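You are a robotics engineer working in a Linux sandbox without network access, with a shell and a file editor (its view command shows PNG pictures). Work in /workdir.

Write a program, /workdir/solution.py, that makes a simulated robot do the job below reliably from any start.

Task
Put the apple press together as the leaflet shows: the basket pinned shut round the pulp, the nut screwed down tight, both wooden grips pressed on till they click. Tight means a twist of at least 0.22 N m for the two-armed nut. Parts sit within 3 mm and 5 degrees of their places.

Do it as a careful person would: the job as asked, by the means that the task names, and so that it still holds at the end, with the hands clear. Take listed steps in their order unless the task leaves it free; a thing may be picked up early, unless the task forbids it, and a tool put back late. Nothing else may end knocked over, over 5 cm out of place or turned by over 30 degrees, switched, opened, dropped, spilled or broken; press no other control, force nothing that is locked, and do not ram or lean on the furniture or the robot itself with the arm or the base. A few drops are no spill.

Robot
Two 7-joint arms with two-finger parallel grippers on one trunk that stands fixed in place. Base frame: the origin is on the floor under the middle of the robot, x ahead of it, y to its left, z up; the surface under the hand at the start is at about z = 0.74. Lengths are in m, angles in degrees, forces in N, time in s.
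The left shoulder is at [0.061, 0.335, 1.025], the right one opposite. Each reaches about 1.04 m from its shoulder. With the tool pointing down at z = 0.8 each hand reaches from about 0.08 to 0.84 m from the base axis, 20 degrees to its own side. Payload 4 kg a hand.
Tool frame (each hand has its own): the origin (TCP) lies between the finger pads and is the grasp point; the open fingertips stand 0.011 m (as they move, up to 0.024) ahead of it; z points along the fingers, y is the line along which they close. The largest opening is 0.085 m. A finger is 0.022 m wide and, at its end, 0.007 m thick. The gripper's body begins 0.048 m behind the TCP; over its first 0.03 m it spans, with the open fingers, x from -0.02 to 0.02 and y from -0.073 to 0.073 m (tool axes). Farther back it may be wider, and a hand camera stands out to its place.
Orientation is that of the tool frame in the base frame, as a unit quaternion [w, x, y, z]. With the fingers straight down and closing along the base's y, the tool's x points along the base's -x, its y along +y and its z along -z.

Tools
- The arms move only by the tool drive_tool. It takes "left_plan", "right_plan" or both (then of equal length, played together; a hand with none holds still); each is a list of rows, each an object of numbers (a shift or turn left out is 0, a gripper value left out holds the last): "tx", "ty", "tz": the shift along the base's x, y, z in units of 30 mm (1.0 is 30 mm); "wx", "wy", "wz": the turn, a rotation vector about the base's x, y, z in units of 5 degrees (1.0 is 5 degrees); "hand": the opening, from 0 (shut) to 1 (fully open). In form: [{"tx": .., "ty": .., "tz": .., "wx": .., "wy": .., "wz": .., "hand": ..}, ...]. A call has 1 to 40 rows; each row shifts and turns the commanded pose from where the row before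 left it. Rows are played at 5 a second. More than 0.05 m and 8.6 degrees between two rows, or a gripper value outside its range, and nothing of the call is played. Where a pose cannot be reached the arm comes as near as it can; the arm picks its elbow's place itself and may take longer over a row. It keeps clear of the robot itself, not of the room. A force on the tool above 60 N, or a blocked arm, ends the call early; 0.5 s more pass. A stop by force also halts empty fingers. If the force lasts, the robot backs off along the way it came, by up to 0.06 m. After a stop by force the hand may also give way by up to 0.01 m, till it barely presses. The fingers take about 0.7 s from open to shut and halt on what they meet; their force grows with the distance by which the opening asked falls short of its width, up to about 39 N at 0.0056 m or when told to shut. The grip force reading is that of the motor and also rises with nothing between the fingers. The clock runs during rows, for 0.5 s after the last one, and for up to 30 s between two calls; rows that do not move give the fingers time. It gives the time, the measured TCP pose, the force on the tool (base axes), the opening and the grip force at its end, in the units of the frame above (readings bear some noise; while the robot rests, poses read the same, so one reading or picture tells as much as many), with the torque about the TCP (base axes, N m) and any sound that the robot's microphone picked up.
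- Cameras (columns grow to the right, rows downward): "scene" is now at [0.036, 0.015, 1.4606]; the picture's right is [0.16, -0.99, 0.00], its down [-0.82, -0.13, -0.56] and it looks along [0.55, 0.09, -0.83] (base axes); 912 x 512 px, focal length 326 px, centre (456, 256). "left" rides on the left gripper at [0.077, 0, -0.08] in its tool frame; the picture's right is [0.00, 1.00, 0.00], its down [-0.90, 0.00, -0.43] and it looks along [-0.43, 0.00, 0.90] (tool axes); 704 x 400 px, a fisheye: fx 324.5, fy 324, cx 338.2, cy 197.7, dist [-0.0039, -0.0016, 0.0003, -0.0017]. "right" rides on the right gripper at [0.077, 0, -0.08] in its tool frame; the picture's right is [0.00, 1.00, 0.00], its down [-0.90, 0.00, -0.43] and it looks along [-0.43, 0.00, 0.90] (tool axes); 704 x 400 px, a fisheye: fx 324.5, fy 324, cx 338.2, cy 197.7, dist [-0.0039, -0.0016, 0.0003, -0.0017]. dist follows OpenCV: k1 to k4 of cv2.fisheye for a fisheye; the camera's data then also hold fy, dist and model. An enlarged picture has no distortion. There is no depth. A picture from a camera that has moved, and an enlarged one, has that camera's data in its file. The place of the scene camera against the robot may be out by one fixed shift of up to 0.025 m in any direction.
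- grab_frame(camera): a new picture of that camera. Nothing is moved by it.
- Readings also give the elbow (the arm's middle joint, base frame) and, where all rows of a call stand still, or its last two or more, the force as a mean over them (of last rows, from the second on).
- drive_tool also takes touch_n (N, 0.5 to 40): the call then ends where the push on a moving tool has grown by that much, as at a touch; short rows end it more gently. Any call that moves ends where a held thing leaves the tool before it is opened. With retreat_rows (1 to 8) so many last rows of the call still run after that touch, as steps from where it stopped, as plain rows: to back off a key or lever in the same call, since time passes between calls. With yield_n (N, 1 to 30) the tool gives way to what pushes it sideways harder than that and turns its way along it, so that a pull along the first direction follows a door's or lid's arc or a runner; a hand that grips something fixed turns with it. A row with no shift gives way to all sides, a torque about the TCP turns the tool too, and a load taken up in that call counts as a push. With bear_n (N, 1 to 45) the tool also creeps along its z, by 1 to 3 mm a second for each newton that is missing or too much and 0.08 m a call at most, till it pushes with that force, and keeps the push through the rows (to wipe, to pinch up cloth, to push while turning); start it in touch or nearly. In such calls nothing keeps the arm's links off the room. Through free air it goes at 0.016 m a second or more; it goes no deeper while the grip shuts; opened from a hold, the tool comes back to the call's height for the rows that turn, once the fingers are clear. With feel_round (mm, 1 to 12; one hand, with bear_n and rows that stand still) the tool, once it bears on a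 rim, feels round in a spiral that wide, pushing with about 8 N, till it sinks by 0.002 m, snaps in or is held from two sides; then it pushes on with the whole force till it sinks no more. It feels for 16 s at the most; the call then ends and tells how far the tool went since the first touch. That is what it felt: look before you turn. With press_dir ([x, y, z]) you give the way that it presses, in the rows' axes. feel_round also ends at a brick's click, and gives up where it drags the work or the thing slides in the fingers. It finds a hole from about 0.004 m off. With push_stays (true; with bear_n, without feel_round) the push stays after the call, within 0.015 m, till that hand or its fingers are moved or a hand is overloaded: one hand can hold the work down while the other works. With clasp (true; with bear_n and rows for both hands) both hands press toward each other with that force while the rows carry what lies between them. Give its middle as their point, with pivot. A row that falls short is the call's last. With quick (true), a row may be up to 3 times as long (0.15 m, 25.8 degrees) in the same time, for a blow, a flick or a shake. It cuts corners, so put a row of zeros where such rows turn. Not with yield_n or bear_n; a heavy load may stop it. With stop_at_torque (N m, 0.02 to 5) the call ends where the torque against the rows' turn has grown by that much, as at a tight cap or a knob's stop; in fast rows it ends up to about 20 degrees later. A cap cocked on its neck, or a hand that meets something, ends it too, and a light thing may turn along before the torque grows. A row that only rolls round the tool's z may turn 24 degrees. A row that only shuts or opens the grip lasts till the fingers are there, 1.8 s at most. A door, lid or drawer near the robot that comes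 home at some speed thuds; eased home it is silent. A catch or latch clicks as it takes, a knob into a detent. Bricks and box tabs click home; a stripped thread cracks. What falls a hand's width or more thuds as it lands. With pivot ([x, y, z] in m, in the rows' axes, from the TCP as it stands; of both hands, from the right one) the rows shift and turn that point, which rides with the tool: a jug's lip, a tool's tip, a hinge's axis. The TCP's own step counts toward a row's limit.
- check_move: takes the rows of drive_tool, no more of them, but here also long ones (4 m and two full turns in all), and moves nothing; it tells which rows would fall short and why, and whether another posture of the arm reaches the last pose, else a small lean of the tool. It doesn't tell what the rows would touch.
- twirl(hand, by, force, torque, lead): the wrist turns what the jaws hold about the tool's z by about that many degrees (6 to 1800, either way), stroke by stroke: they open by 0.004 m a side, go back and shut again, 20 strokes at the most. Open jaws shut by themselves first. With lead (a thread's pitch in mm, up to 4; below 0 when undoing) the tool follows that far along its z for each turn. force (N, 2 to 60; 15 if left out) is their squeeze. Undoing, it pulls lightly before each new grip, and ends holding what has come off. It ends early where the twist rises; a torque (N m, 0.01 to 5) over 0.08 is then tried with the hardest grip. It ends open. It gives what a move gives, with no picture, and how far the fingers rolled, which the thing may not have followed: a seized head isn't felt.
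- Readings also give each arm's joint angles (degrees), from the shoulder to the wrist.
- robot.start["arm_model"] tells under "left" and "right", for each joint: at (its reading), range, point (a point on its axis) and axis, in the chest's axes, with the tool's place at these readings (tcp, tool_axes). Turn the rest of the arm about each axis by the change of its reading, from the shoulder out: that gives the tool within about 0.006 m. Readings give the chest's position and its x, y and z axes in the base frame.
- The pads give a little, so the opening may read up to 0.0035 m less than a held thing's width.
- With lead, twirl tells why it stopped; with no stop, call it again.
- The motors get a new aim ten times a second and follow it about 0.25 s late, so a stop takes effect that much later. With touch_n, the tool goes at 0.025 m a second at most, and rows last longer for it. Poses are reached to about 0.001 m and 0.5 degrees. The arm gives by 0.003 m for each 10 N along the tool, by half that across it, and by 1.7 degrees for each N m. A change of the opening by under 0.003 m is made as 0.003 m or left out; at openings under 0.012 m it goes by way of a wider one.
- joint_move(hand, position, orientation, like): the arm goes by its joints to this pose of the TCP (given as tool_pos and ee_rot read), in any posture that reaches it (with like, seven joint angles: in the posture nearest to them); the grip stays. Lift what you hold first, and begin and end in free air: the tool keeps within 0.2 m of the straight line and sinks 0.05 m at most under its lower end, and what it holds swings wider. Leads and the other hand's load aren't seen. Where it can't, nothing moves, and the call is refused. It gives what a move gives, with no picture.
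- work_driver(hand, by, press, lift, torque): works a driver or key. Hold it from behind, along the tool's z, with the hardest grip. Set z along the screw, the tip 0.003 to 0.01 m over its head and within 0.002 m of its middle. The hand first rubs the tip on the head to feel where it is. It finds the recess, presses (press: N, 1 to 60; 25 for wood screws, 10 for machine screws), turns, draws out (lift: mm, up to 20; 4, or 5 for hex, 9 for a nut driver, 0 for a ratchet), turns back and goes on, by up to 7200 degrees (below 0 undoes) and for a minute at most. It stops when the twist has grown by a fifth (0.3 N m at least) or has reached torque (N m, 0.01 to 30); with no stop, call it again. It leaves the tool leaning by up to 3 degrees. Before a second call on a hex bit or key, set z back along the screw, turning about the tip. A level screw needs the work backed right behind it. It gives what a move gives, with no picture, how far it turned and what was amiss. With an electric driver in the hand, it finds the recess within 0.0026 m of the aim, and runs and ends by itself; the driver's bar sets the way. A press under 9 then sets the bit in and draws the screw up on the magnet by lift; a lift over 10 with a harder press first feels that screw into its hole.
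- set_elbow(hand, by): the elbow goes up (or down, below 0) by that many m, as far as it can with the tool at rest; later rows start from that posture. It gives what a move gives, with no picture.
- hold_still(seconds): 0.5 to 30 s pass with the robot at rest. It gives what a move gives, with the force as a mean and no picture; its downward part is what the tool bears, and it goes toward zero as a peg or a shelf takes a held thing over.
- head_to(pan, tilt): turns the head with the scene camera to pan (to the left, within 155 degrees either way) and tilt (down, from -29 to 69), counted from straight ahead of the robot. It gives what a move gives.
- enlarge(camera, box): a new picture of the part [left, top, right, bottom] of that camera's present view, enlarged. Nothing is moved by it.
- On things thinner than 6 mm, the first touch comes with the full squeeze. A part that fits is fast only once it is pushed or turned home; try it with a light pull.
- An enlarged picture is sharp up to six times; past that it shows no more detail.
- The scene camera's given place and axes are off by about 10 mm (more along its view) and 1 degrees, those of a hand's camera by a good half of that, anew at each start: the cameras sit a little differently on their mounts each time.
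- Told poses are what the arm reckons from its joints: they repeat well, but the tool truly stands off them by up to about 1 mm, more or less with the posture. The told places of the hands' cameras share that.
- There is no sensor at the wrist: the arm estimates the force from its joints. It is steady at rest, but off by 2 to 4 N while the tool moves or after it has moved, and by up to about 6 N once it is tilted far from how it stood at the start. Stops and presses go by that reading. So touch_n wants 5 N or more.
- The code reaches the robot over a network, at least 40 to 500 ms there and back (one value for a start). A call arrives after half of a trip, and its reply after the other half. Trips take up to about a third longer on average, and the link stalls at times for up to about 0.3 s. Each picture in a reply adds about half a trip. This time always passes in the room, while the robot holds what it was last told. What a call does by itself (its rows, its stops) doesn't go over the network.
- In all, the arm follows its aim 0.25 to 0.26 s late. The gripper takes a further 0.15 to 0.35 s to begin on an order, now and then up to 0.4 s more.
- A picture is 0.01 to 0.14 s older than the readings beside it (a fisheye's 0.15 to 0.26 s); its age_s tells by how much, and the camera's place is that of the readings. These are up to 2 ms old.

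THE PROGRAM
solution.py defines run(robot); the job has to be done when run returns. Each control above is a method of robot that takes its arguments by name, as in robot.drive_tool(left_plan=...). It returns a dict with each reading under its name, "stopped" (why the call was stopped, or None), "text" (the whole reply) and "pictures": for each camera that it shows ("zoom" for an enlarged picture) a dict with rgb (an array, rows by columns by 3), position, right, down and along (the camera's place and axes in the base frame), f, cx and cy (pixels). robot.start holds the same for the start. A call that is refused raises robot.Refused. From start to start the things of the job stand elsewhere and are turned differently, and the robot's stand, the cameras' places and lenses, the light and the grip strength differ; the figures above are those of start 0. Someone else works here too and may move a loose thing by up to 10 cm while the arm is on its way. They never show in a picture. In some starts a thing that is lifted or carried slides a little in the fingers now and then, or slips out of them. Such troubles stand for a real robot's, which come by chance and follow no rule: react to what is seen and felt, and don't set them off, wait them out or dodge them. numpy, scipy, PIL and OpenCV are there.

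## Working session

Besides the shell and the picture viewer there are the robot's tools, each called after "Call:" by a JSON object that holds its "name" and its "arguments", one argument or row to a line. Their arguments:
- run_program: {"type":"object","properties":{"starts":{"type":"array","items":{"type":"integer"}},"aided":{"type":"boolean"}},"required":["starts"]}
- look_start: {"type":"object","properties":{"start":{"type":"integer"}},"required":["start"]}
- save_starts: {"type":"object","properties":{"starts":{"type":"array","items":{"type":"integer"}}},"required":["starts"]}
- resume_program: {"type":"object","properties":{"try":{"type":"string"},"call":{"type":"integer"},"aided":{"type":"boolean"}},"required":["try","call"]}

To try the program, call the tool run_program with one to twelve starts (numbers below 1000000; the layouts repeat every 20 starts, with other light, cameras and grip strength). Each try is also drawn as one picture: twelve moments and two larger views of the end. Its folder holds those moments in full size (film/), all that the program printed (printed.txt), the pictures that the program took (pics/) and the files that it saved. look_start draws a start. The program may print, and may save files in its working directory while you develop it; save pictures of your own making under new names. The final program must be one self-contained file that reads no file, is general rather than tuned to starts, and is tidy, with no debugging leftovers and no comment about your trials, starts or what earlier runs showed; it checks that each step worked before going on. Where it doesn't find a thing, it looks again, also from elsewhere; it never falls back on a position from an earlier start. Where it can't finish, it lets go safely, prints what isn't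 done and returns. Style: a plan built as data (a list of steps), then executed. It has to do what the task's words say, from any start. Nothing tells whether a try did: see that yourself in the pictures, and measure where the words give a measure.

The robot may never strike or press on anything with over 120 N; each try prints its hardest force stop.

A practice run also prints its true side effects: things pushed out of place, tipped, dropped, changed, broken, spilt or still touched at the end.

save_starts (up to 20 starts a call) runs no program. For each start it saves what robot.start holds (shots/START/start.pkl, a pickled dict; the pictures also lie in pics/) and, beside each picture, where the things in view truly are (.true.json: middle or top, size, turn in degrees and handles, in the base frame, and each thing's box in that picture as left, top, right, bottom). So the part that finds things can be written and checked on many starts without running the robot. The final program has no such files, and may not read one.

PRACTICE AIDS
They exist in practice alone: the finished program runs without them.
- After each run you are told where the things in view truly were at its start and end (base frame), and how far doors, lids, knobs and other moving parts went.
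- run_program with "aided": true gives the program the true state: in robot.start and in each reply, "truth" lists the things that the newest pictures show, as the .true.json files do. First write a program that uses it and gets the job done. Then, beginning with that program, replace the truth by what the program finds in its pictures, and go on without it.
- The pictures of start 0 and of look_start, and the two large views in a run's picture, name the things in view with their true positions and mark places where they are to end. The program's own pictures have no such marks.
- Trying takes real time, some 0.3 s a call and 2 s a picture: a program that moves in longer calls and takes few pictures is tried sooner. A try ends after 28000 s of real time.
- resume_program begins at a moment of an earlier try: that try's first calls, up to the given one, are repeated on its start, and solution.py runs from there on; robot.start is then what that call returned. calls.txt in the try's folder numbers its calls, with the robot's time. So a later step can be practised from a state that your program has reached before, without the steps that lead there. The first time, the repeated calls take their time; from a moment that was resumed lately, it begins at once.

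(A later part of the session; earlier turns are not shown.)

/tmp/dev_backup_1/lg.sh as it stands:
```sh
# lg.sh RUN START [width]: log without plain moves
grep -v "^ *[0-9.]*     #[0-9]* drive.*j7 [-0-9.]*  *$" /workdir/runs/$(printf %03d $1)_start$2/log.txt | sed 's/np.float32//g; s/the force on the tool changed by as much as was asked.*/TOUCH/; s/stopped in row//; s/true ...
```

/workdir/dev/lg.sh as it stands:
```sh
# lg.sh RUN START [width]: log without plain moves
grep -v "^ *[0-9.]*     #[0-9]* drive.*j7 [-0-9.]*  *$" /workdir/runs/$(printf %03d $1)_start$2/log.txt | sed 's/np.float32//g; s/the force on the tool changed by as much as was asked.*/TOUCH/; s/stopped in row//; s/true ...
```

```bash
cd /workdir; sh dev/lg.sh 24 31 230 | grep -n -i "pin" | head -120
```

```text
35:  76.9   fit #37 PIN q 1.00 [353.3 468.3 743.8] yaw 60.5 tilt 0.0 d [-0.1  0.1 -0. ] | E [-1.7  0.3 -0.2] yaw 175.5 tt 0
36:  76.9   > evidence first pin 0.36 q 1.00 score 0.36 share 0.82 tilt 0 [353. 468. 771.]  cpu 0.0
37:  76.9   fit #38 PIN q 0.97 [637.2 488.4 743.8] yaw -2.3 tilt 0.0 d [ 0.2  0.1 -0. ] | E [-0.8 -0.6 -0.2] yaw 85.7 tt 0
38:  76.9   > evidence second pin 0.35 q 0.97 score 0.36 share 0.83 tilt 0 [637. 488. 771.]  cpu 0.0
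238: 311.9 STEP set_on ('first pin',) 0 call 137
239: 311.9   > plan first pin ('left', 'pitch 0', 'wrist 6', 'strain 0.38') cpu 0.2
240: 320.1   fit #140 PIN q 1.00 [353.  467.9 743.8] yaw 61.4 tilt 0.0 d [-0.2 -0.4  0. ] | E [-2.  -0.1 -0.2] yaw 176.4 tt 0
241: 320.1   > evidence first pin 0.26 q 1.00 score 0.26 share 0.81 tilt 0 [353. 468. 771.]  cpu 0.0
243: 327.2   fit #144 PIN q 0.98 [351.9 468.1 744.1] yaw 61.5 tilt 0.7 d [-1.2  0.2  0.2] | E [-2.1 -0.9  0.1] yaw 176.5 tt 0
245: 330.1 CHAOS first pin row 4 [376. 375. 821.] r 265
246: 333.2       TRUTH brass-headed pin [384. 411. 747.] tilt 90 yaw 0.0 foot 0.738
247: 333.2 SAY Setback: the first pin slipped out of the fingers.
248: 333.2 STEP set_on ('first pin',) 1 call 146
249: 338.2   fit #150 PIN q 0.14 [353.  471.5 743.8] yaw 63.9 tilt 0.0 d [-0.3  3.2  0. ] | E [-31.   60.5   5.8] yaw 63.9 tt 90
250: 338.2   > evidence first pin 0.00 q 0.14 score 0.07 share 0.83 tilt 0 [353. 471. 771.]  cpu 0.0
251: 338.2   fit #151 PIN q 0.55 [383.3 353.1 748.3] yaw -94.2 tilt 92.9 d [-1.  -0.2  0.8] | E [ -0.7 -57.9  10.3] yaw -94.2 tt 90
252: 338.2   fit #151 PIN q 0.56 [383.3 353.1 748.3] yaw -113.0 tilt 92.9 d [0.2 1.  0.8] | E [ -0.7 -57.9  10.3] yaw -113.0 tt 90
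253: 338.2   fit #151 PIN q 0.60 [383.3 390.2 793.9] yaw 178.2 tilt 177.8 d [ 0.3 -0.1 -0.1] | E [ -0.7 -20.8  55.9] yaw 178.2 tt 90
254: 338.2   > evidence first pin 0.33 q 0.60 score 0.56 share 1.00 tilt 178 [383. 391. 767.] {'doubt': 0.15} cpu 0.0
255: 338.2   fit #152 PIN q 0.90 [383.6 437.3 745.4] yaw -78.6 tilt 88.6 d [-0.7  0.7 -2.1] | E [-0.4 26.3  7.4] yaw -78.6 tt 90
256: 338.2   fit #152 PIN q 0.88 [383.5 437.3 745.4] yaw -76.9 tilt 88.6 d [ 0.5 -0.5 -2.1] | E [-0.5 26.3  7.4] yaw -76.9 tt 90
257: 338.2   fit #152 PIN q 0.80 [384.3 398.  793.7] yaw -179.6 tilt 176.1 d [ 1.3 -0.3 -0.3] | E [  0.3 -13.   55.7] yaw -179.6 tt 90
258: 338.2   > evidence first pin 0.79 q 0.90 score 0.88 share 1.00 tilt 89 [383. 410. 746.] {'doubt': 0.15} cpu 0.0
259: 338.2   fit #153 PIN q 0.80 [384.2 398.  793.7] yaw 179.0 tilt 176.0 d [-0.1  1.4 -0.3] | E [  0.2 -13.   55.7] yaw 179.0 tt 90
260: 338.2   fit #153 PIN q 0.83 [383.8 437.1 745.5] yaw -68.1 tilt 88.5 d [ 0.8  1.1 -2. ] | E [-0.2 26.1  7.5] yaw -68.1 tt 90
261: 338.2   fit #153 PIN q 0.60 [383.  390.3 794.1] yaw 179.9 tilt 178.0 d [-0.1  0.   0.1] | E [ -1.  -20.7  56.1] yaw 179.9 tt 90
262: 338.2   > evidence first pin 0.72 q 0.83 score 0.87 share 1.00 tilt 89 [383. 410. 746.] {'doubt': 0.15} cpu 0.0
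263: 338.2   fit #154 PIN q 0.29 [338.3 399.4 748.6] yaw 172.2 tilt 92.6 d [-0.4 -4.1  1.1] | E [-45.7 -11.6  10.6] yaw 172.2 tt 90
264: 338.2   fit #154 PIN q 0.44 [366.2 433.9 747.3] yaw 25.7 tilt 90.0 d [ 6.2  1.4 -0.2] | E [-17.8  22.9   9.3] yaw 25.7 tt 90
265: 338.2   fit #154 PIN q 0.57 [379.6 389.8 794. ] yaw 178.8 tilt 177.4 d [ 2.4 -1.7 -0. ] | E [ -4.4 -21.2  56. ] yaw 178.8 tt 90
266: 338.2   > evidence first pin 0.00 q 0.57 score 0.28 share 1.00 tilt 177 [380. 391. 767.] {'doubt': 0.15} cpu 0.0
267: 338.2   fit #155 PIN q 0.29 [425.5 408.5 747. ] yaw -154.8 tilt 89.0 d [ 1.6 -4.8 -0.5] | E [41.5 -2.5  9. ] yaw -154.8 tt 90
268: 338.2   fit #155 PIN q 0.73 [387.9 436.9 747.2] yaw -174.9 tilt 89.9 d [-7.1  1.  -0.3] | E [ 3.9 25.9  9.2] yaw -174.9 tt 90
269: 338.2   fit #155 PIN q 0.58 [388.5 390.1 794.3] yaw -177.5 tilt 175.8 d [ 0.5 -0.9  0.3] | E [  4.5 -20.9  56.3] yaw -177.5 tt 90
270: 338.2   > evidence first pin 0.57 q 0.73 score 0.78 share 1.00 tilt 90 [385. 410. 747.] {'doubt': 0.15} cpu 0.0
271: 356.1   fit #159 PIN q 0.96 [383.  437.1 746.5] yaw -75.8 tilt 88.6 d [-0.6 -0.2  1.1] | E [-1.  26.1  8.5] yaw -75.8 tt 90
272: 356.1   fit #159 PIN q 0.96 [383.  437.1 746.5] yaw -38.1 tilt 88.6 d [-0.3 -1.4 -1. ] | E [-1.  26.1  8.5] yaw -38.1 tt 90
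273: 356.1   fit #159 PIN q 0.53 [390.8 396.8 793.5] yaw 178.2 tilt 171.1 d [ 6.2 -1.  -0.5] | E [  6.8 -14.2  55.5] yaw 178.2 tt 90
274: 356.1   > evidence first pin 0.72 q 0.96 score 0.75 share 1.00 tilt 89 [383. 410. 747.]  cpu 0.0
275: 356.1   > inspect first pin True [383.21 410.12 747.18] tilt 89 cpu 0.9
276: 356.1   > plan first pin ('right', 'pitch 45', 'wrist 25', 'strain 0.63') cpu 0.1
279: 378.2   fit #165 PIN q 0.88 [384.4 437.5 746.2] yaw -16.0 tilt 89.5 d [ 1.4  0.4 -0.3] | E [ 0.4 26.5  8.2] yaw -16.0 tt 90
280: 378.2   > evidence first pin 0.74 q 0.88 score 0.84 share 1.00 tilt 90 [385. 411. 746.]  cpu 0.0
282: 385.6   fit #169 PIN q 0.75 [384.2 437.  745.8] yaw -39.1 tilt 88.7 d [-0.2 -0.5 -0.5] | E [-0.8 26.   7.8] yaw -40.1 tt 90
283: 385.6   fit #169 PIN q 0.71 [383.5 436.9 745.7] yaw -50.7 tilt 87.9 d [-0.9 -0.6 -4.5] | E [-1.5 25.9  7.7] yaw -51.7 tt 90
284: 385.6   fit #169 PIN q 0.65 [383.6 436.9 745.7] yaw -47.0 tilt 88.2 d [-0.8 -0.6 -0.5] | E [-1.4 25.9  7.7] yaw -48.0 tt 90
285: 385.6   fit #169 PIN q 0.75 [384.3 437.  745.7] yaw -41.6 tilt 88.7 d [-0.1 -0.5  3.4] | E [-0.7 26.   7.7] yaw -42.6 tt 90
286: 385.6   fit #169 PIN q 0.70 [383.7 436.8 741.4] yaw -50.7 tilt 87.0 d [-0.7 -0.7  3.2] | E [-1.3 25.8  3.4] yaw -51.7 tt 90
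287: 385.6   fit #169 PIN q 0.81 [384.2 436.6 734.1] yaw -62.0 tilt 87.0 d [-0.2 -1.  -0.1] | E [-0.8 25.6 -3.9] yaw -63.0 tt 90
290: 397.3   fit #173 PIN q 0.88 [462.4  39.7 867.1] yaw 130.5 tilt 0.8 d [-0.  -1.7  0.2] | E [-6.6  6.7  1.1] yaw -166.5 tt 3
293: 405.6   fit #176 PIN q 0.88 [466.8  37.1 811.2] yaw 130.4 tilt 1.3 d [ 2.9 -4.3  0.1] | E [-4.2  3.1  0.2] yaw -167.6 tt 2
296: 407.9   fit #179 PIN q 0.93 [469.3  34.  818.9] yaw 130.6 tilt 2.5 d [ 1.7 -3.2 -0.2] | E [-1.7 -0.   0.9] yaw -167.4 tt 2
299: 413.1   fit #182 PIN q 0.83 [467.9  37.1 812.5] yaw 130.0 tilt 2.2 d [ 1.4 -1.7  1.1] | E [-3.1  2.1  1.5] yaw -166.0 tt 12
302: 415.4   fit #185 PIN q 0.88 [469.2  35.1 820.1] yaw 130.0 tilt 4.3 d [ 0.9 -1.7 -0.6] | E [-1.8  1.1  2.1] yaw -166.0 tt 13
305: 421.1   fit #188 PIN q 0.89 [464.9  38.4 811.9] yaw 130.4 tilt 0.6 d [ 1.  -1.4 -0.9] | E [-5.1  4.4 -0.1] yaw -158.6 tt 23
307: 423.4       TRUTH brass-headed pin [474.  14. 754.] tilt 90 yaw 29.0 foot 0.745
308: 425.3       TRUTH brass-headed pin [468.  23. 747.] tilt 90 yaw 29.0 foot 0.738
310: 432.3   fit #193 PIN q 0.58 [463.   42.4 810.5] yaw 130.7 tilt 3.6 d [-0.9  1.1 -0.5] | E [-5.  19.4 72.5] yaw 101.7 tt 90
311: 432.3   fit #193 PIN q 0.57 [462.9  42.2 810.5] yaw 41.4 tilt 3.9 d [-1.   0.9 -0.5] | E [-5.1 19.2 72.5] yaw 12.4 tt 90
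312: 432.3   fit #193 PIN q 0.49 [465.6  42.9 819. ] yaw 131.1 tilt 0.3 d [ 1.8  1.6 -0. ] | E [-2.4 19.9 81. ] yaw 102.1 tt 90
313: 432.3   fit #193 PIN q 0.46 [465.7  42.7 818.8] yaw -125.7 tilt 0.1 d [ 1.9  1.4 -0.2] | E [-2.3 19.7 80.8] yaw -154.7 tt 90
314: 432.3   fit #193 PIN q 0.41 [465.8  44.4 826.4] yaw 129.7 tilt 0.5 d [ 1.9  3.1 -0.6] | E [-2.2 21.4 88.4] yaw 100.7 tt 90
315: 432.3   fit #193 PIN q 0.41 [465.7  44.5 826.6] yaw 26.1 tilt 0.3 d [ 1.8  3.2 -0.4] | E [-2.3 21.5 88.6] yaw -2.9 tt 90
316: 432.3   > sits first pin True [ 0.64 -1.26 -0.51] tilt 3.6 cpu 1.3
317: 432.3 STEP set_on ('second pin',) 0 call 193
318: 432.3   > plan second pin ('left', 'pitch 0', 'wrist -2', 'strain 0.01') cpu 0.3
319: 444.9   fit #197 PIN q 1.00 [636.2 489.1 743.8] yaw -0.6 tilt 0.0 d [-0.9  0.6  0. ] | E [-1.8  0.1 -0.2] yaw 87.4 tt 0
320: 444.9   > evidence second pin 0.31 q 1.00 score 0.31 share 0.81 tilt 0 [636. 489. 771.]  cpu 0.0
322: 452.3   fit #201 PIN q 0.97 [635.4 489.3 744. ] yaw -0.4 tilt 0.7 d [-0.8  0.2  0.3] | E [-2.6  0.3  0. ] yaw 87.6 tt 0
324: 455.2 CHAOS second pin row 0 [625. 474. 821.] r 395
325: 457.9 SAY Setback: the second pin slipped out of the fingers.
326: 457.9 STEP set_on ('second pin',) 1 call 203
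327: 463.0   fit #207 PIN q 0.17 [348.1 470.2 743.8] yaw 65.2 tilt 0.0 d [-5.2  2.   0. ] | E [-290.9  -19.8   -0.2] yaw 153.2 tt 0
328: 463.0   > evidence second pin 0.00 q 0.17 score 0.09 share 0.77 tilt 0 [348. 470. 771.]  cpu 0.0
329: 463.0   fit #208 PIN q 0.94 [637.8 488.9 743.8] yaw 1.9 tilt 0.0 d [0.8 0.7 0. ] | E [-1.2 -1.1 -0.2] yaw 89.9 tt 0
330: 463.0   > evidence second pin 0.33 q 0.94 score 0.35 share 0.94 tilt 0 [638. 489. 771.]  cpu 0.0
331: 463.0   > plan second pin ('left', 'pitch 0', 'wrist -43', 'strain 0.03') cpu 0.3
332: 471.0   fit #211 PIN q 1.00 [637.8 489.4 743.8] yaw -0.6 tilt 0.0 d [-0.   0.5  0. ] | E [-1.2 -0.6 -0.2] yaw 87.4 tt 0
333: 471.0   > evidence second pin 0.33 q 1.00 score 0.33 share 0.82 tilt 0 [638. 489. 771.]  cpu 0.0
335: 478.4   fit #215 PIN q 0.95 [637.8 489.7 745.5] yaw -0.3 tilt 1.1 d [0.  0.3 1.7] | E [-1.2  0.7  1.5] yaw 87.7 tt 0
338: 487.6   fit #219 PIN q 0.80 [432.8 197.  866. ] yaw -48.8 tilt 0.8 d [ 0.1 -0.8 -0.9] | E [-0.2 -0.   1. ] yaw 87.2 tt 1
341: 494.5   fit #222 PIN q 0.87 [430.8 199.  828.5] yaw -48.7 tilt 1.4 d [-1.2  0.6  0.1] | E [-2.2  1.   0.5] yaw 88.3 tt 1
344: 496.8   fit #225 PIN q 0.87 [430.3 198.7 836.5] yaw -48.5 tilt 1.4 d [-0.1 -0.1 -0.2] | E [-1.7  0.7  0.5] yaw 88.5 tt 1
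347: 502.9   fit #228 PIN q 0.94 [432.  198.5 811.2] yaw -48.8 tilt 0.5 d [ 0.6 -0.1  0.2] | E [-1.   0.5  0.2] yaw 88.2 tt 1
349: 505.2       TRUTH brass-headed pin [433. 198. 838.] tilt 0 yaw -137.0 foot 0.811
351: 511.4   fit #233 PIN q 0.96 [432.1 199.6 810. ] yaw -52.3 tilt 1.2 d [ 0.   0.9 -1. ] | E [-0.9  1.6 -1. ] yaw 84.7 tt 0
352: 511.4   fit #233 PIN q 0.95 [431.9 199.  810.5] yaw 27.0 tilt 0.7 d [-0.3  0.3 -0.5] | E [-1.1  1.  -0.5] yaw 164.0 tt 0
353: 511.4   fit #233 PIN q 0.92 [433.5 197.2 815.1] yaw -49.1 tilt 1.8 d [ 1.4 -1.5 -3.9] | E [ 0.5 -0.8  4.1] yaw 87.9 tt 0
354: 511.4   fit #233 PIN q 0.93 [432.9 197.4 814.7] yaw -137.3 tilt 1.2 d [ 0.7 -1.2 -4.3] | E [-0.1 -0.6  3.7] yaw -0.3 tt 0
355: 511.4   fit #233 PIN q 0.36 [432.1 200.1 826.7] yaw -50.8 tilt 1.4 d [-0.1  1.4 -0.3] | E [-0.9  2.1 15.7] yaw 86.2 tt 0
356: 511.4   fit #233 PIN q 0.36 [431.6 199.6 826.5] yaw -64.8 tilt 0.2 d [-0.6  0.9 -0.5] | E [-1.4  1.6 15.5] yaw 72.2 tt 0
357: 511.4   > sits second pin True [-0.19 -0.87 -1.03] tilt 1.2 cpu 1.2
```

```bash
cd /workdir; sh dev/lg.sh 24 31 230 | sed -n 276,316p; cat dev/rp.py; cat dev/t20.py; cat dev/ends.py; sed -n 400,412p dev/p4_job.py
```

```text
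 356.1   > plan first pin ('right', 'pitch 45', 'wrist 25', 'strain 0.63') cpu 0.1
 360.1     #160 drive l [ 410.3  575.1 1105.6] yaw -154.9 lean 3.7 F [1.0, 0.8, -0.5] w 0.085 j7 49.8  ['left hand out of reach, approached as far as the arm can: row 9 (row 9: joint 1 at its end (1 is at the shoulder); short by 0
 369.0     #162 joint l [ 419.8  600.3 1119.8] yaw -149.8 lean 0.2 F [1.2, 0.6, 1.6] w 0.085 j7 9.3 {'position': [0.42, 0.6, 1.12], 'orientation': [1.5848095757158828e-17, 0.9659258262890682, 0.25881904510252085, -5.91458985689334
 378.2   fit #165 PIN q 0.88 [384.4 437.5 746.2] yaw -16.0 tilt 89.5 d [ 1.4  0.4 -0.3] | E [ 0.4 26.5  8.2] yaw -16.0 tt 90
 378.2   > evidence first pin 0.74 q 0.88 score 0.84 share 1.00 tilt 90 [385. 411. 746.]  cpu 0.0
 383.9     #167 drive r [384.7 382.6 765.5] yaw -88.9 lean 44.8 F [-3.0, -1.5, -2.1] w 0.0347 j7 5.9 {'touch_n': 6} 
 385.6   fit #169 PIN q 0.75 [384.2 437.  745.8] yaw -39.1 tilt 88.7 d [-0.2 -0.5 -0.5] | E [-0.8 26.   7.8] yaw -40.1 tt 90
 385.6   fit #169 PIN q 0.71 [383.5 436.9 745.7] yaw -50.7 tilt 87.9 d [-0.9 -0.6 -4.5] | E [-1.5 25.9  7.7] yaw -51.7 tt 90
 385.6   fit #169 PIN q 0.65 [383.6 436.9 745.7] yaw -47.0 tilt 88.2 d [-0.8 -0.6 -0.5] | E [-1.4 25.9  7.7] yaw -48.0 tt 90
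 385.6   fit #169 PIN q 0.75 [384.3 437.  745.7] yaw -41.6 tilt 88.7 d [-0.1 -0.5  3.4] | E [-0.7 26.   7.7] yaw -42.6 tt 90
 385.6   fit #169 PIN q 0.70 [383.7 436.8 741.4] yaw -50.7 tilt 87.0 d [-0.7 -0.7  3.2] | E [-1.3 25.8  3.4] yaw -51.7 tt 90
 385.6   fit #169 PIN q 0.81 [384.2 436.6 734.1] yaw -62.0 tilt 87.0 d [-0.2 -1.  -0.1] | E [-0.8 25.6 -3.9] yaw -63.0 tt 90
 385.6   > see_load True [-28.81  -0.25  55.56] cpu 0.5
 397.3   fit #172 PAN q 0.78 [449.5 119.9 740. ] yaw -169.4 tilt 0.0 d [ 1.9 -0.5  0. ] | E [ 0.6 -0.6  0. ] yaw -0.4 tt 0
 397.3   fit #173 PIN q 0.88 [462.4  39.7 867.1] yaw 130.5 tilt 0.8 d [-0.  -1.7  0.2] | E [-6.6  6.7  1.1] yaw -166.5 tt 3
 397.3   > see_load True [-27.78  -0.83  55.27] cpu 0.3
 405.6     #175 drive r [482.7  20.5 866.2] yaw 130.7 lean 42.9 F [-1.5, 0.1, -0.1] w 0.0148 j7 -73.0 {'touch_n': 6} [" 22 (right hand): TOUCH
 405.6   fit #176 PIN q 0.88 [466.8  37.1 811.2] yaw 130.4 tilt 1.3 d [ 2.9 -4.3  0.1] | E [-4.2  3.1  0.2] yaw -167.6 tt 2
 405.6   > see_load True [-22.46  -0.22  55.22] cpu 0.3
 407.9   fit #178 PAN q 0.68 [449.4 119.9 740. ] yaw -169.3 tilt 0.0 d [-0.1 -0.   0. ] | E [ 0.6 -0.6  0. ] yaw -0.3 tt 0
 407.9   fit #179 PIN q 0.93 [469.3  34.  818.9] yaw 130.6 tilt 2.5 d [ 1.7 -3.2 -0.2] | E [-1.7 -0.   0.9] yaw -167.4 tt 2
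 407.9   > see_load True [-20.96  -0.38  54.7 ] cpu 0.3
 413.1     #181 drive r [480.   22.8 866.1] yaw 131.6 lean 44.5 F [-3.6, -0.5, 0.2] w 0.0148 j7 -70.3 {'touch_n': 7} [" 6 (right hand): TOUCH
 413.1   fit #182 PIN q 0.83 [467.9  37.1 812.5] yaw 130.0 tilt 2.2 d [ 1.4 -1.7  1.1] | E [-3.1  2.1  1.5] yaw -166.0 tt 12
 413.1   > see_load True [-20.77   0.21  52.81] cpu 0.3
 415.4   fit #184 PAN q 0.69 [449.4 119.7 740. ] yaw -169.2 tilt 0.0 d [-0.  -0.2  0. ] | E [ 0.5 -0.8  0. ] yaw -0.2 tt 0
 415.4   fit #185 PIN q 0.88 [469.2  35.1 820.1] yaw 130.0 tilt 4.3 d [ 0.9 -1.7 -0.6] | E [-1.8  1.1  2.1] yaw -166.0 tt 13
 415.4   > see_load True [-20.88  -0.43  52.73] cpu 0.3
 421.1     #187 drive r [477.8  24.  865.4] yaw 132.4 lean 48.9 F [-3.9, -2.7, -2.0] w 0.0148 j7 -67.7 {'touch_n': 8} [" 8 (right hand): TOUCH
 421.1   fit #188 PIN q 0.89 [464.9  38.4 811.9] yaw 130.4 tilt 0.6 d [ 1.  -1.4 -0.9] | E [-5.1  4.4 -0.1] yaw -158.6 tt 23
 421.1   > see_load True [-19.68  -0.06  53.41] cpu 0.3
 423.4       TRUTH brass-headed pin [474.  14. 754.] tilt 90 yaw 29.0 foot 0.745
 425.3       TRUTH brass-headed pin [468.  23. 747.] tilt 90 yaw 29.0 foot 0.738
 432.3   fit #193 PAN q 0.87 [449.  119.9 740. ] yaw -168.9 tilt 0.0 d [-0.4  0.2  0. ] | E [ 0.1 -0.6  0. ] yaw 0.1 tt 0
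 432.3   fit #193 PIN q 0.58 [463.   42.4 810.5] yaw 130.7 tilt 3.6 d [-0.9  1.1 -0.5] | E [-5.  19.4 72.5] yaw 101.7 tt 90
 432.3   fit #193 PIN q 0.57 [462.9  42.2 810.5] yaw 41.4 tilt 3.9 d [-1.   0.9 -0.5] | E [-5.1 19.2 72.5] yaw 12.4 tt 90
 432.3   fit #193 PIN q 0.49 [465.6  42.9 819. ] yaw 131.1 tilt 0.3 d [ 1.8  1.6 -0. ] | E [-2.4 19.9 81. ] yaw 102.1 tt 90
 432.3   fit #193 PIN q 0.46 [465.7  42.7 818.8] yaw -125.7 tilt 0.1 d [ 1.9  1.4 -0.2] | E [-2.3 19.7 80.8] yaw -154.7 tt 90
 432.3   fit #193 PIN q 0.41 [465.8  44.4 826.4] yaw 129.7 tilt 0.5 d [ 1.9  3.1 -0.6] | E [-2.2 21.4 88.4] yaw 100.7 tt 90
 432.3   fit #193 PIN q 0.41 [465.7  44.5 826.6] yaw 26.1 tilt 0.3 d [ 1.8  3.2 -0.4] | E [-2.3 21.5 88.6] yaw -2.9 tt 90
 432.3   > sits first pin True [ 0.64 -1.26 -0.51] tilt 3.6 cpu 1.3
# offline helpers on a recorded run
import glob,pickle,sys,os,time
src=''.join(open('/workdir/dev/'+f).read() for f in ('p1_shapes.py','p2_vision.py','p3_motion.py','p4_job.py','dbg.py'))
exec(src)
from sheet import sheet
_ST['log']='/tmp/replay.txt'
def rec(run):
    a,*b=str(run).split('.'); d=glob.glob(f'/workdir/runs/{int(a):03d}_start'+(b[0] if b else '*'))[0]; return pickle.load(open(d+'/rec.pkl','rb'))
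def dec(r):
    r=dict(r); r['pictures']={c:{**p,'rgb':cv2.imdecode(p['rgb'],1)} for c,p in r['pictures'].items()}; return r
def overlay(v,items,up=1,blockers=()):
    im=cv2.resize(v.lens['rgb'],None,fx=up,fy=up,interpolation=cv2.INTER_CUBIC)
    im=(255*(im/255.)**.75).astype(np.uint8)
    for s,T,*col in items:
        e=visible_edges(v,s,T,3000,[v.fingers,*blockers] if v.fingers else [])
        for (x,y),r in zip(v.project(carry(T,e.points)),e.rim): cv2.circle(im,(int((x+.5)*up),int((y+.5)*up)),1,col[0] if col else (0,255,255) if r else (255,255,0),-1)
    return im
class Stop(BaseException): pass
class Fake:
    Refused=RuntimeError
    def __init__(s,run,until=10**9): s.start,s.rec=rec(run); s.i=0; s.until=until
    def __getattr__(s,name):
        def f(**k):
            if s.i>=min(len(s.rec),s.until): raise Stop('end')
            n,kk,r=s.rec[s.i]; s.i+=1
            if n!=name: raise Stop(f'diverged at {s.i}: {n} vs {name}')
            return dec(r)
        return f
def replay(run_no,until=10**9):
    F=[]; open(_ST['log'],'w'); _ST.update(n=0,rec=[],hook=lambda views,shape,start,fit,a,k:F.append(dict(n=_ST['n'],views=views,shape=shape,start=start,fit=fit,a=a,k=k,truth=_ST['truth'])))
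    try: run(Fake(run_no,until))
    except Stop as e: print(e)
    return F
def show(F,ns,cols=3,w=640):
    ims=[]
    for n in ns:
        L=[f for f in F if f['n']==n]; by={}
        for f in L:
            if id(f['shape']) not in by or f['fit'].quality>by[id(f['shape'])]['fit'].quality: by[id(f['shape'])]=f
        v=L[0]['views'][-1]; im=overlay(v,[])
        for f in by.values():
            e=visible_edges(v,f['shape'],f['fit'].frame,3000,[v.fingers,*f['k'].get('blockers',())])
            for (x,y),r in zip(v.project(carry(f['fit'].frame,e.points)),e.rim): cv2.circle(im,(int(x+.5),int(y+.5)),1,(0,255,255) if r else (255,255,0),-1)
        cv2.putText(im,str(n),(10,30),0,1,(255,255,255),2); ims.append(im)
    if os.path.exists('/tmp/a.png'): os.remove('/tmp/a.png')
    sheet(ims,cols,w=w,h=w)
# first-stage search on recorded overlooks after drops (run 20)
from off import *
from rp import _ST
import re
def bench_from(run,n):
    st,R=rec(run); b=Bench(types.SimpleNamespace(start=st)); a,s=run.split('.')
    S=[x for x in pickle.load(open(f'/workdir/runs/{int(a):03d}_start{s}/states.pkl','rb')) if x['n']<=n][-1]
    for k,(f,kn,fi) in S['parts'].items(): p=b.parts[k]; p.frame,p.known,p.fitted=f,kn,fi
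    for k,h in b.hands.items(): h.mount,h.table=S['mounts'][k],S['tables'][k]
    for name,k,r in R[:n]: b.hands['left'].readings.update(r)
    name,k,r=R[n-1]; assert name=='enlarge',name
    h=b.hands[k['camera']]; p=dec(r)['pictures']['zoom']
    T=[r['truth'] for _,_,r in R[:n+7] if r.get('truth')][-1]
    return b,View(p,h.mount,table_colour(p['rgb'],h.table),(hand_shape(round(h.opening/MM),False),h.tool)),T
if __name__=='__main__':
  for s in sys.argv[1:]:
    log=open(f'/workdir/runs/020_start{s}/log.txt').read()
    for name,n in re.findall(r'LOST (.*) call \d+\n(?:.*\n)*?.*PIC over (\d+)',log):
        b,view,T=bench_from('20.'+s,int(n)); part=b.parts[name]; part.known=False; t0=time.time()
        postures=[r for r in (part.kind.rests,*part.kind.falls) if r]; around=b.pan.frame[:2,3]
        frames=[pose((*around,0))@r for R in postures for r in R]; m=part.kind.margin*MM
        found=search(view,part.shape,frames,grid(.2,1.3*m),m,Room(b.scenery(part)))
        key={'pin':'brass','half':name[:3]}.get(name.split()[-1],name.split()[-1]); C=[np.array(t['centre']) for t in T if key in t['name']]
        out=[]
        for sc,f in found[:12]:
            if sc>.22:
                mid=carry(f,part.shape.middle); d=min([np.linalg.norm(mid-c) for c in C],default=9)
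                out.append('%.2f%s%s%s'%(sc,'T' if b.is_taken(part,f) else '','H' if b.exposure(part,f,view.eye)<=.25 else '','*%.0f'%(d*1000) if d<.02 else ''))
        print(s,name,'%.0fs'%(time.time()-t0),*out)
from rp import *
# ends.py RUN.START:call ...  -> the pictures taken at (or last before) those calls
ims=[]
for a in sys.argv[1:]:
    run,n=a.split(':'); st,R=rec(run); n=min(int(n),len(R))
    while R[n-1][0]!='enlarge': n-=1
    im=dec(R[n-1][2])['pictures']['zoom']['rgb']; im=(255*(im/255.)**.75).astype(np.uint8).copy()
    cv2.putText(im,f'{run}:{n}',(10,40),0,1.2,(255,255,255),2); ims.append(im)
if os.path.exists('/tmp/a.png'): os.remove('/tmp/a.png')
sheet(ims,4,w=400,h=400)
        error = inverse(place) @ fit.frame
        part.fitted = apart(place, fit.frame) < 4 * MM and error[2, 3] < seat.slack + 2 * MM and tilt(error) < 5
        part.frame = fit.frame
        return part.fitted

    # Handling things

    def cost(self, hand, room, frame, grasp, wider):
        """How hard it is to have a hand at a grasp of a part at this pose; infinite where it can't be done."""
        tool = frame @ grasp.tool
        strain = hand.strain(raised(tool, 0.05))
        return strain + room.crowding(tool, grasp.width, grasp.width + wider) if strain < 2 else np.inf
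```

```bash
cd /workdir; ls runs | awk -F_ '{print $1}' | sort | uniq -c | tr '\n' ' '; du -sh runs; df -h . | tail -1
```

```text
      1 002       1 003       1 004       1 005       1 006       1 007       1 008       1 009       1 010       1 011       4 012      12 013       1 014       1 015       2 016      12 017      12 018       1 019      12 020       6 021       1 022       1 023      12 024 12G	runs
/dev/vda        252G   14G   69G  17% /
```

```bash
cd /workdir/dev; rm -f /tmp/a.png; python ends.py 24.31:169 24.31:173 24.31:176 24.31:179 24.31:182 24.31:185 24.31:188 24.31:193; cd ..; for r in 17 18 20 21 24; do for d in runs/0${r}_start*; do grep -H "> sits" $d/log.txt | wc -l; done; done | tr '\n' ' '
```

```text
11 11 11 11 9 11 11 11 11 4 11 11 11 1 4 0 4 0 5 2 3 11 0 12 2 10 9 0 2 2 2 5 4 4 5 9 0 0 0 0 0 0 11 10 11 11 11 11 11 11 1 11 11 11 
```

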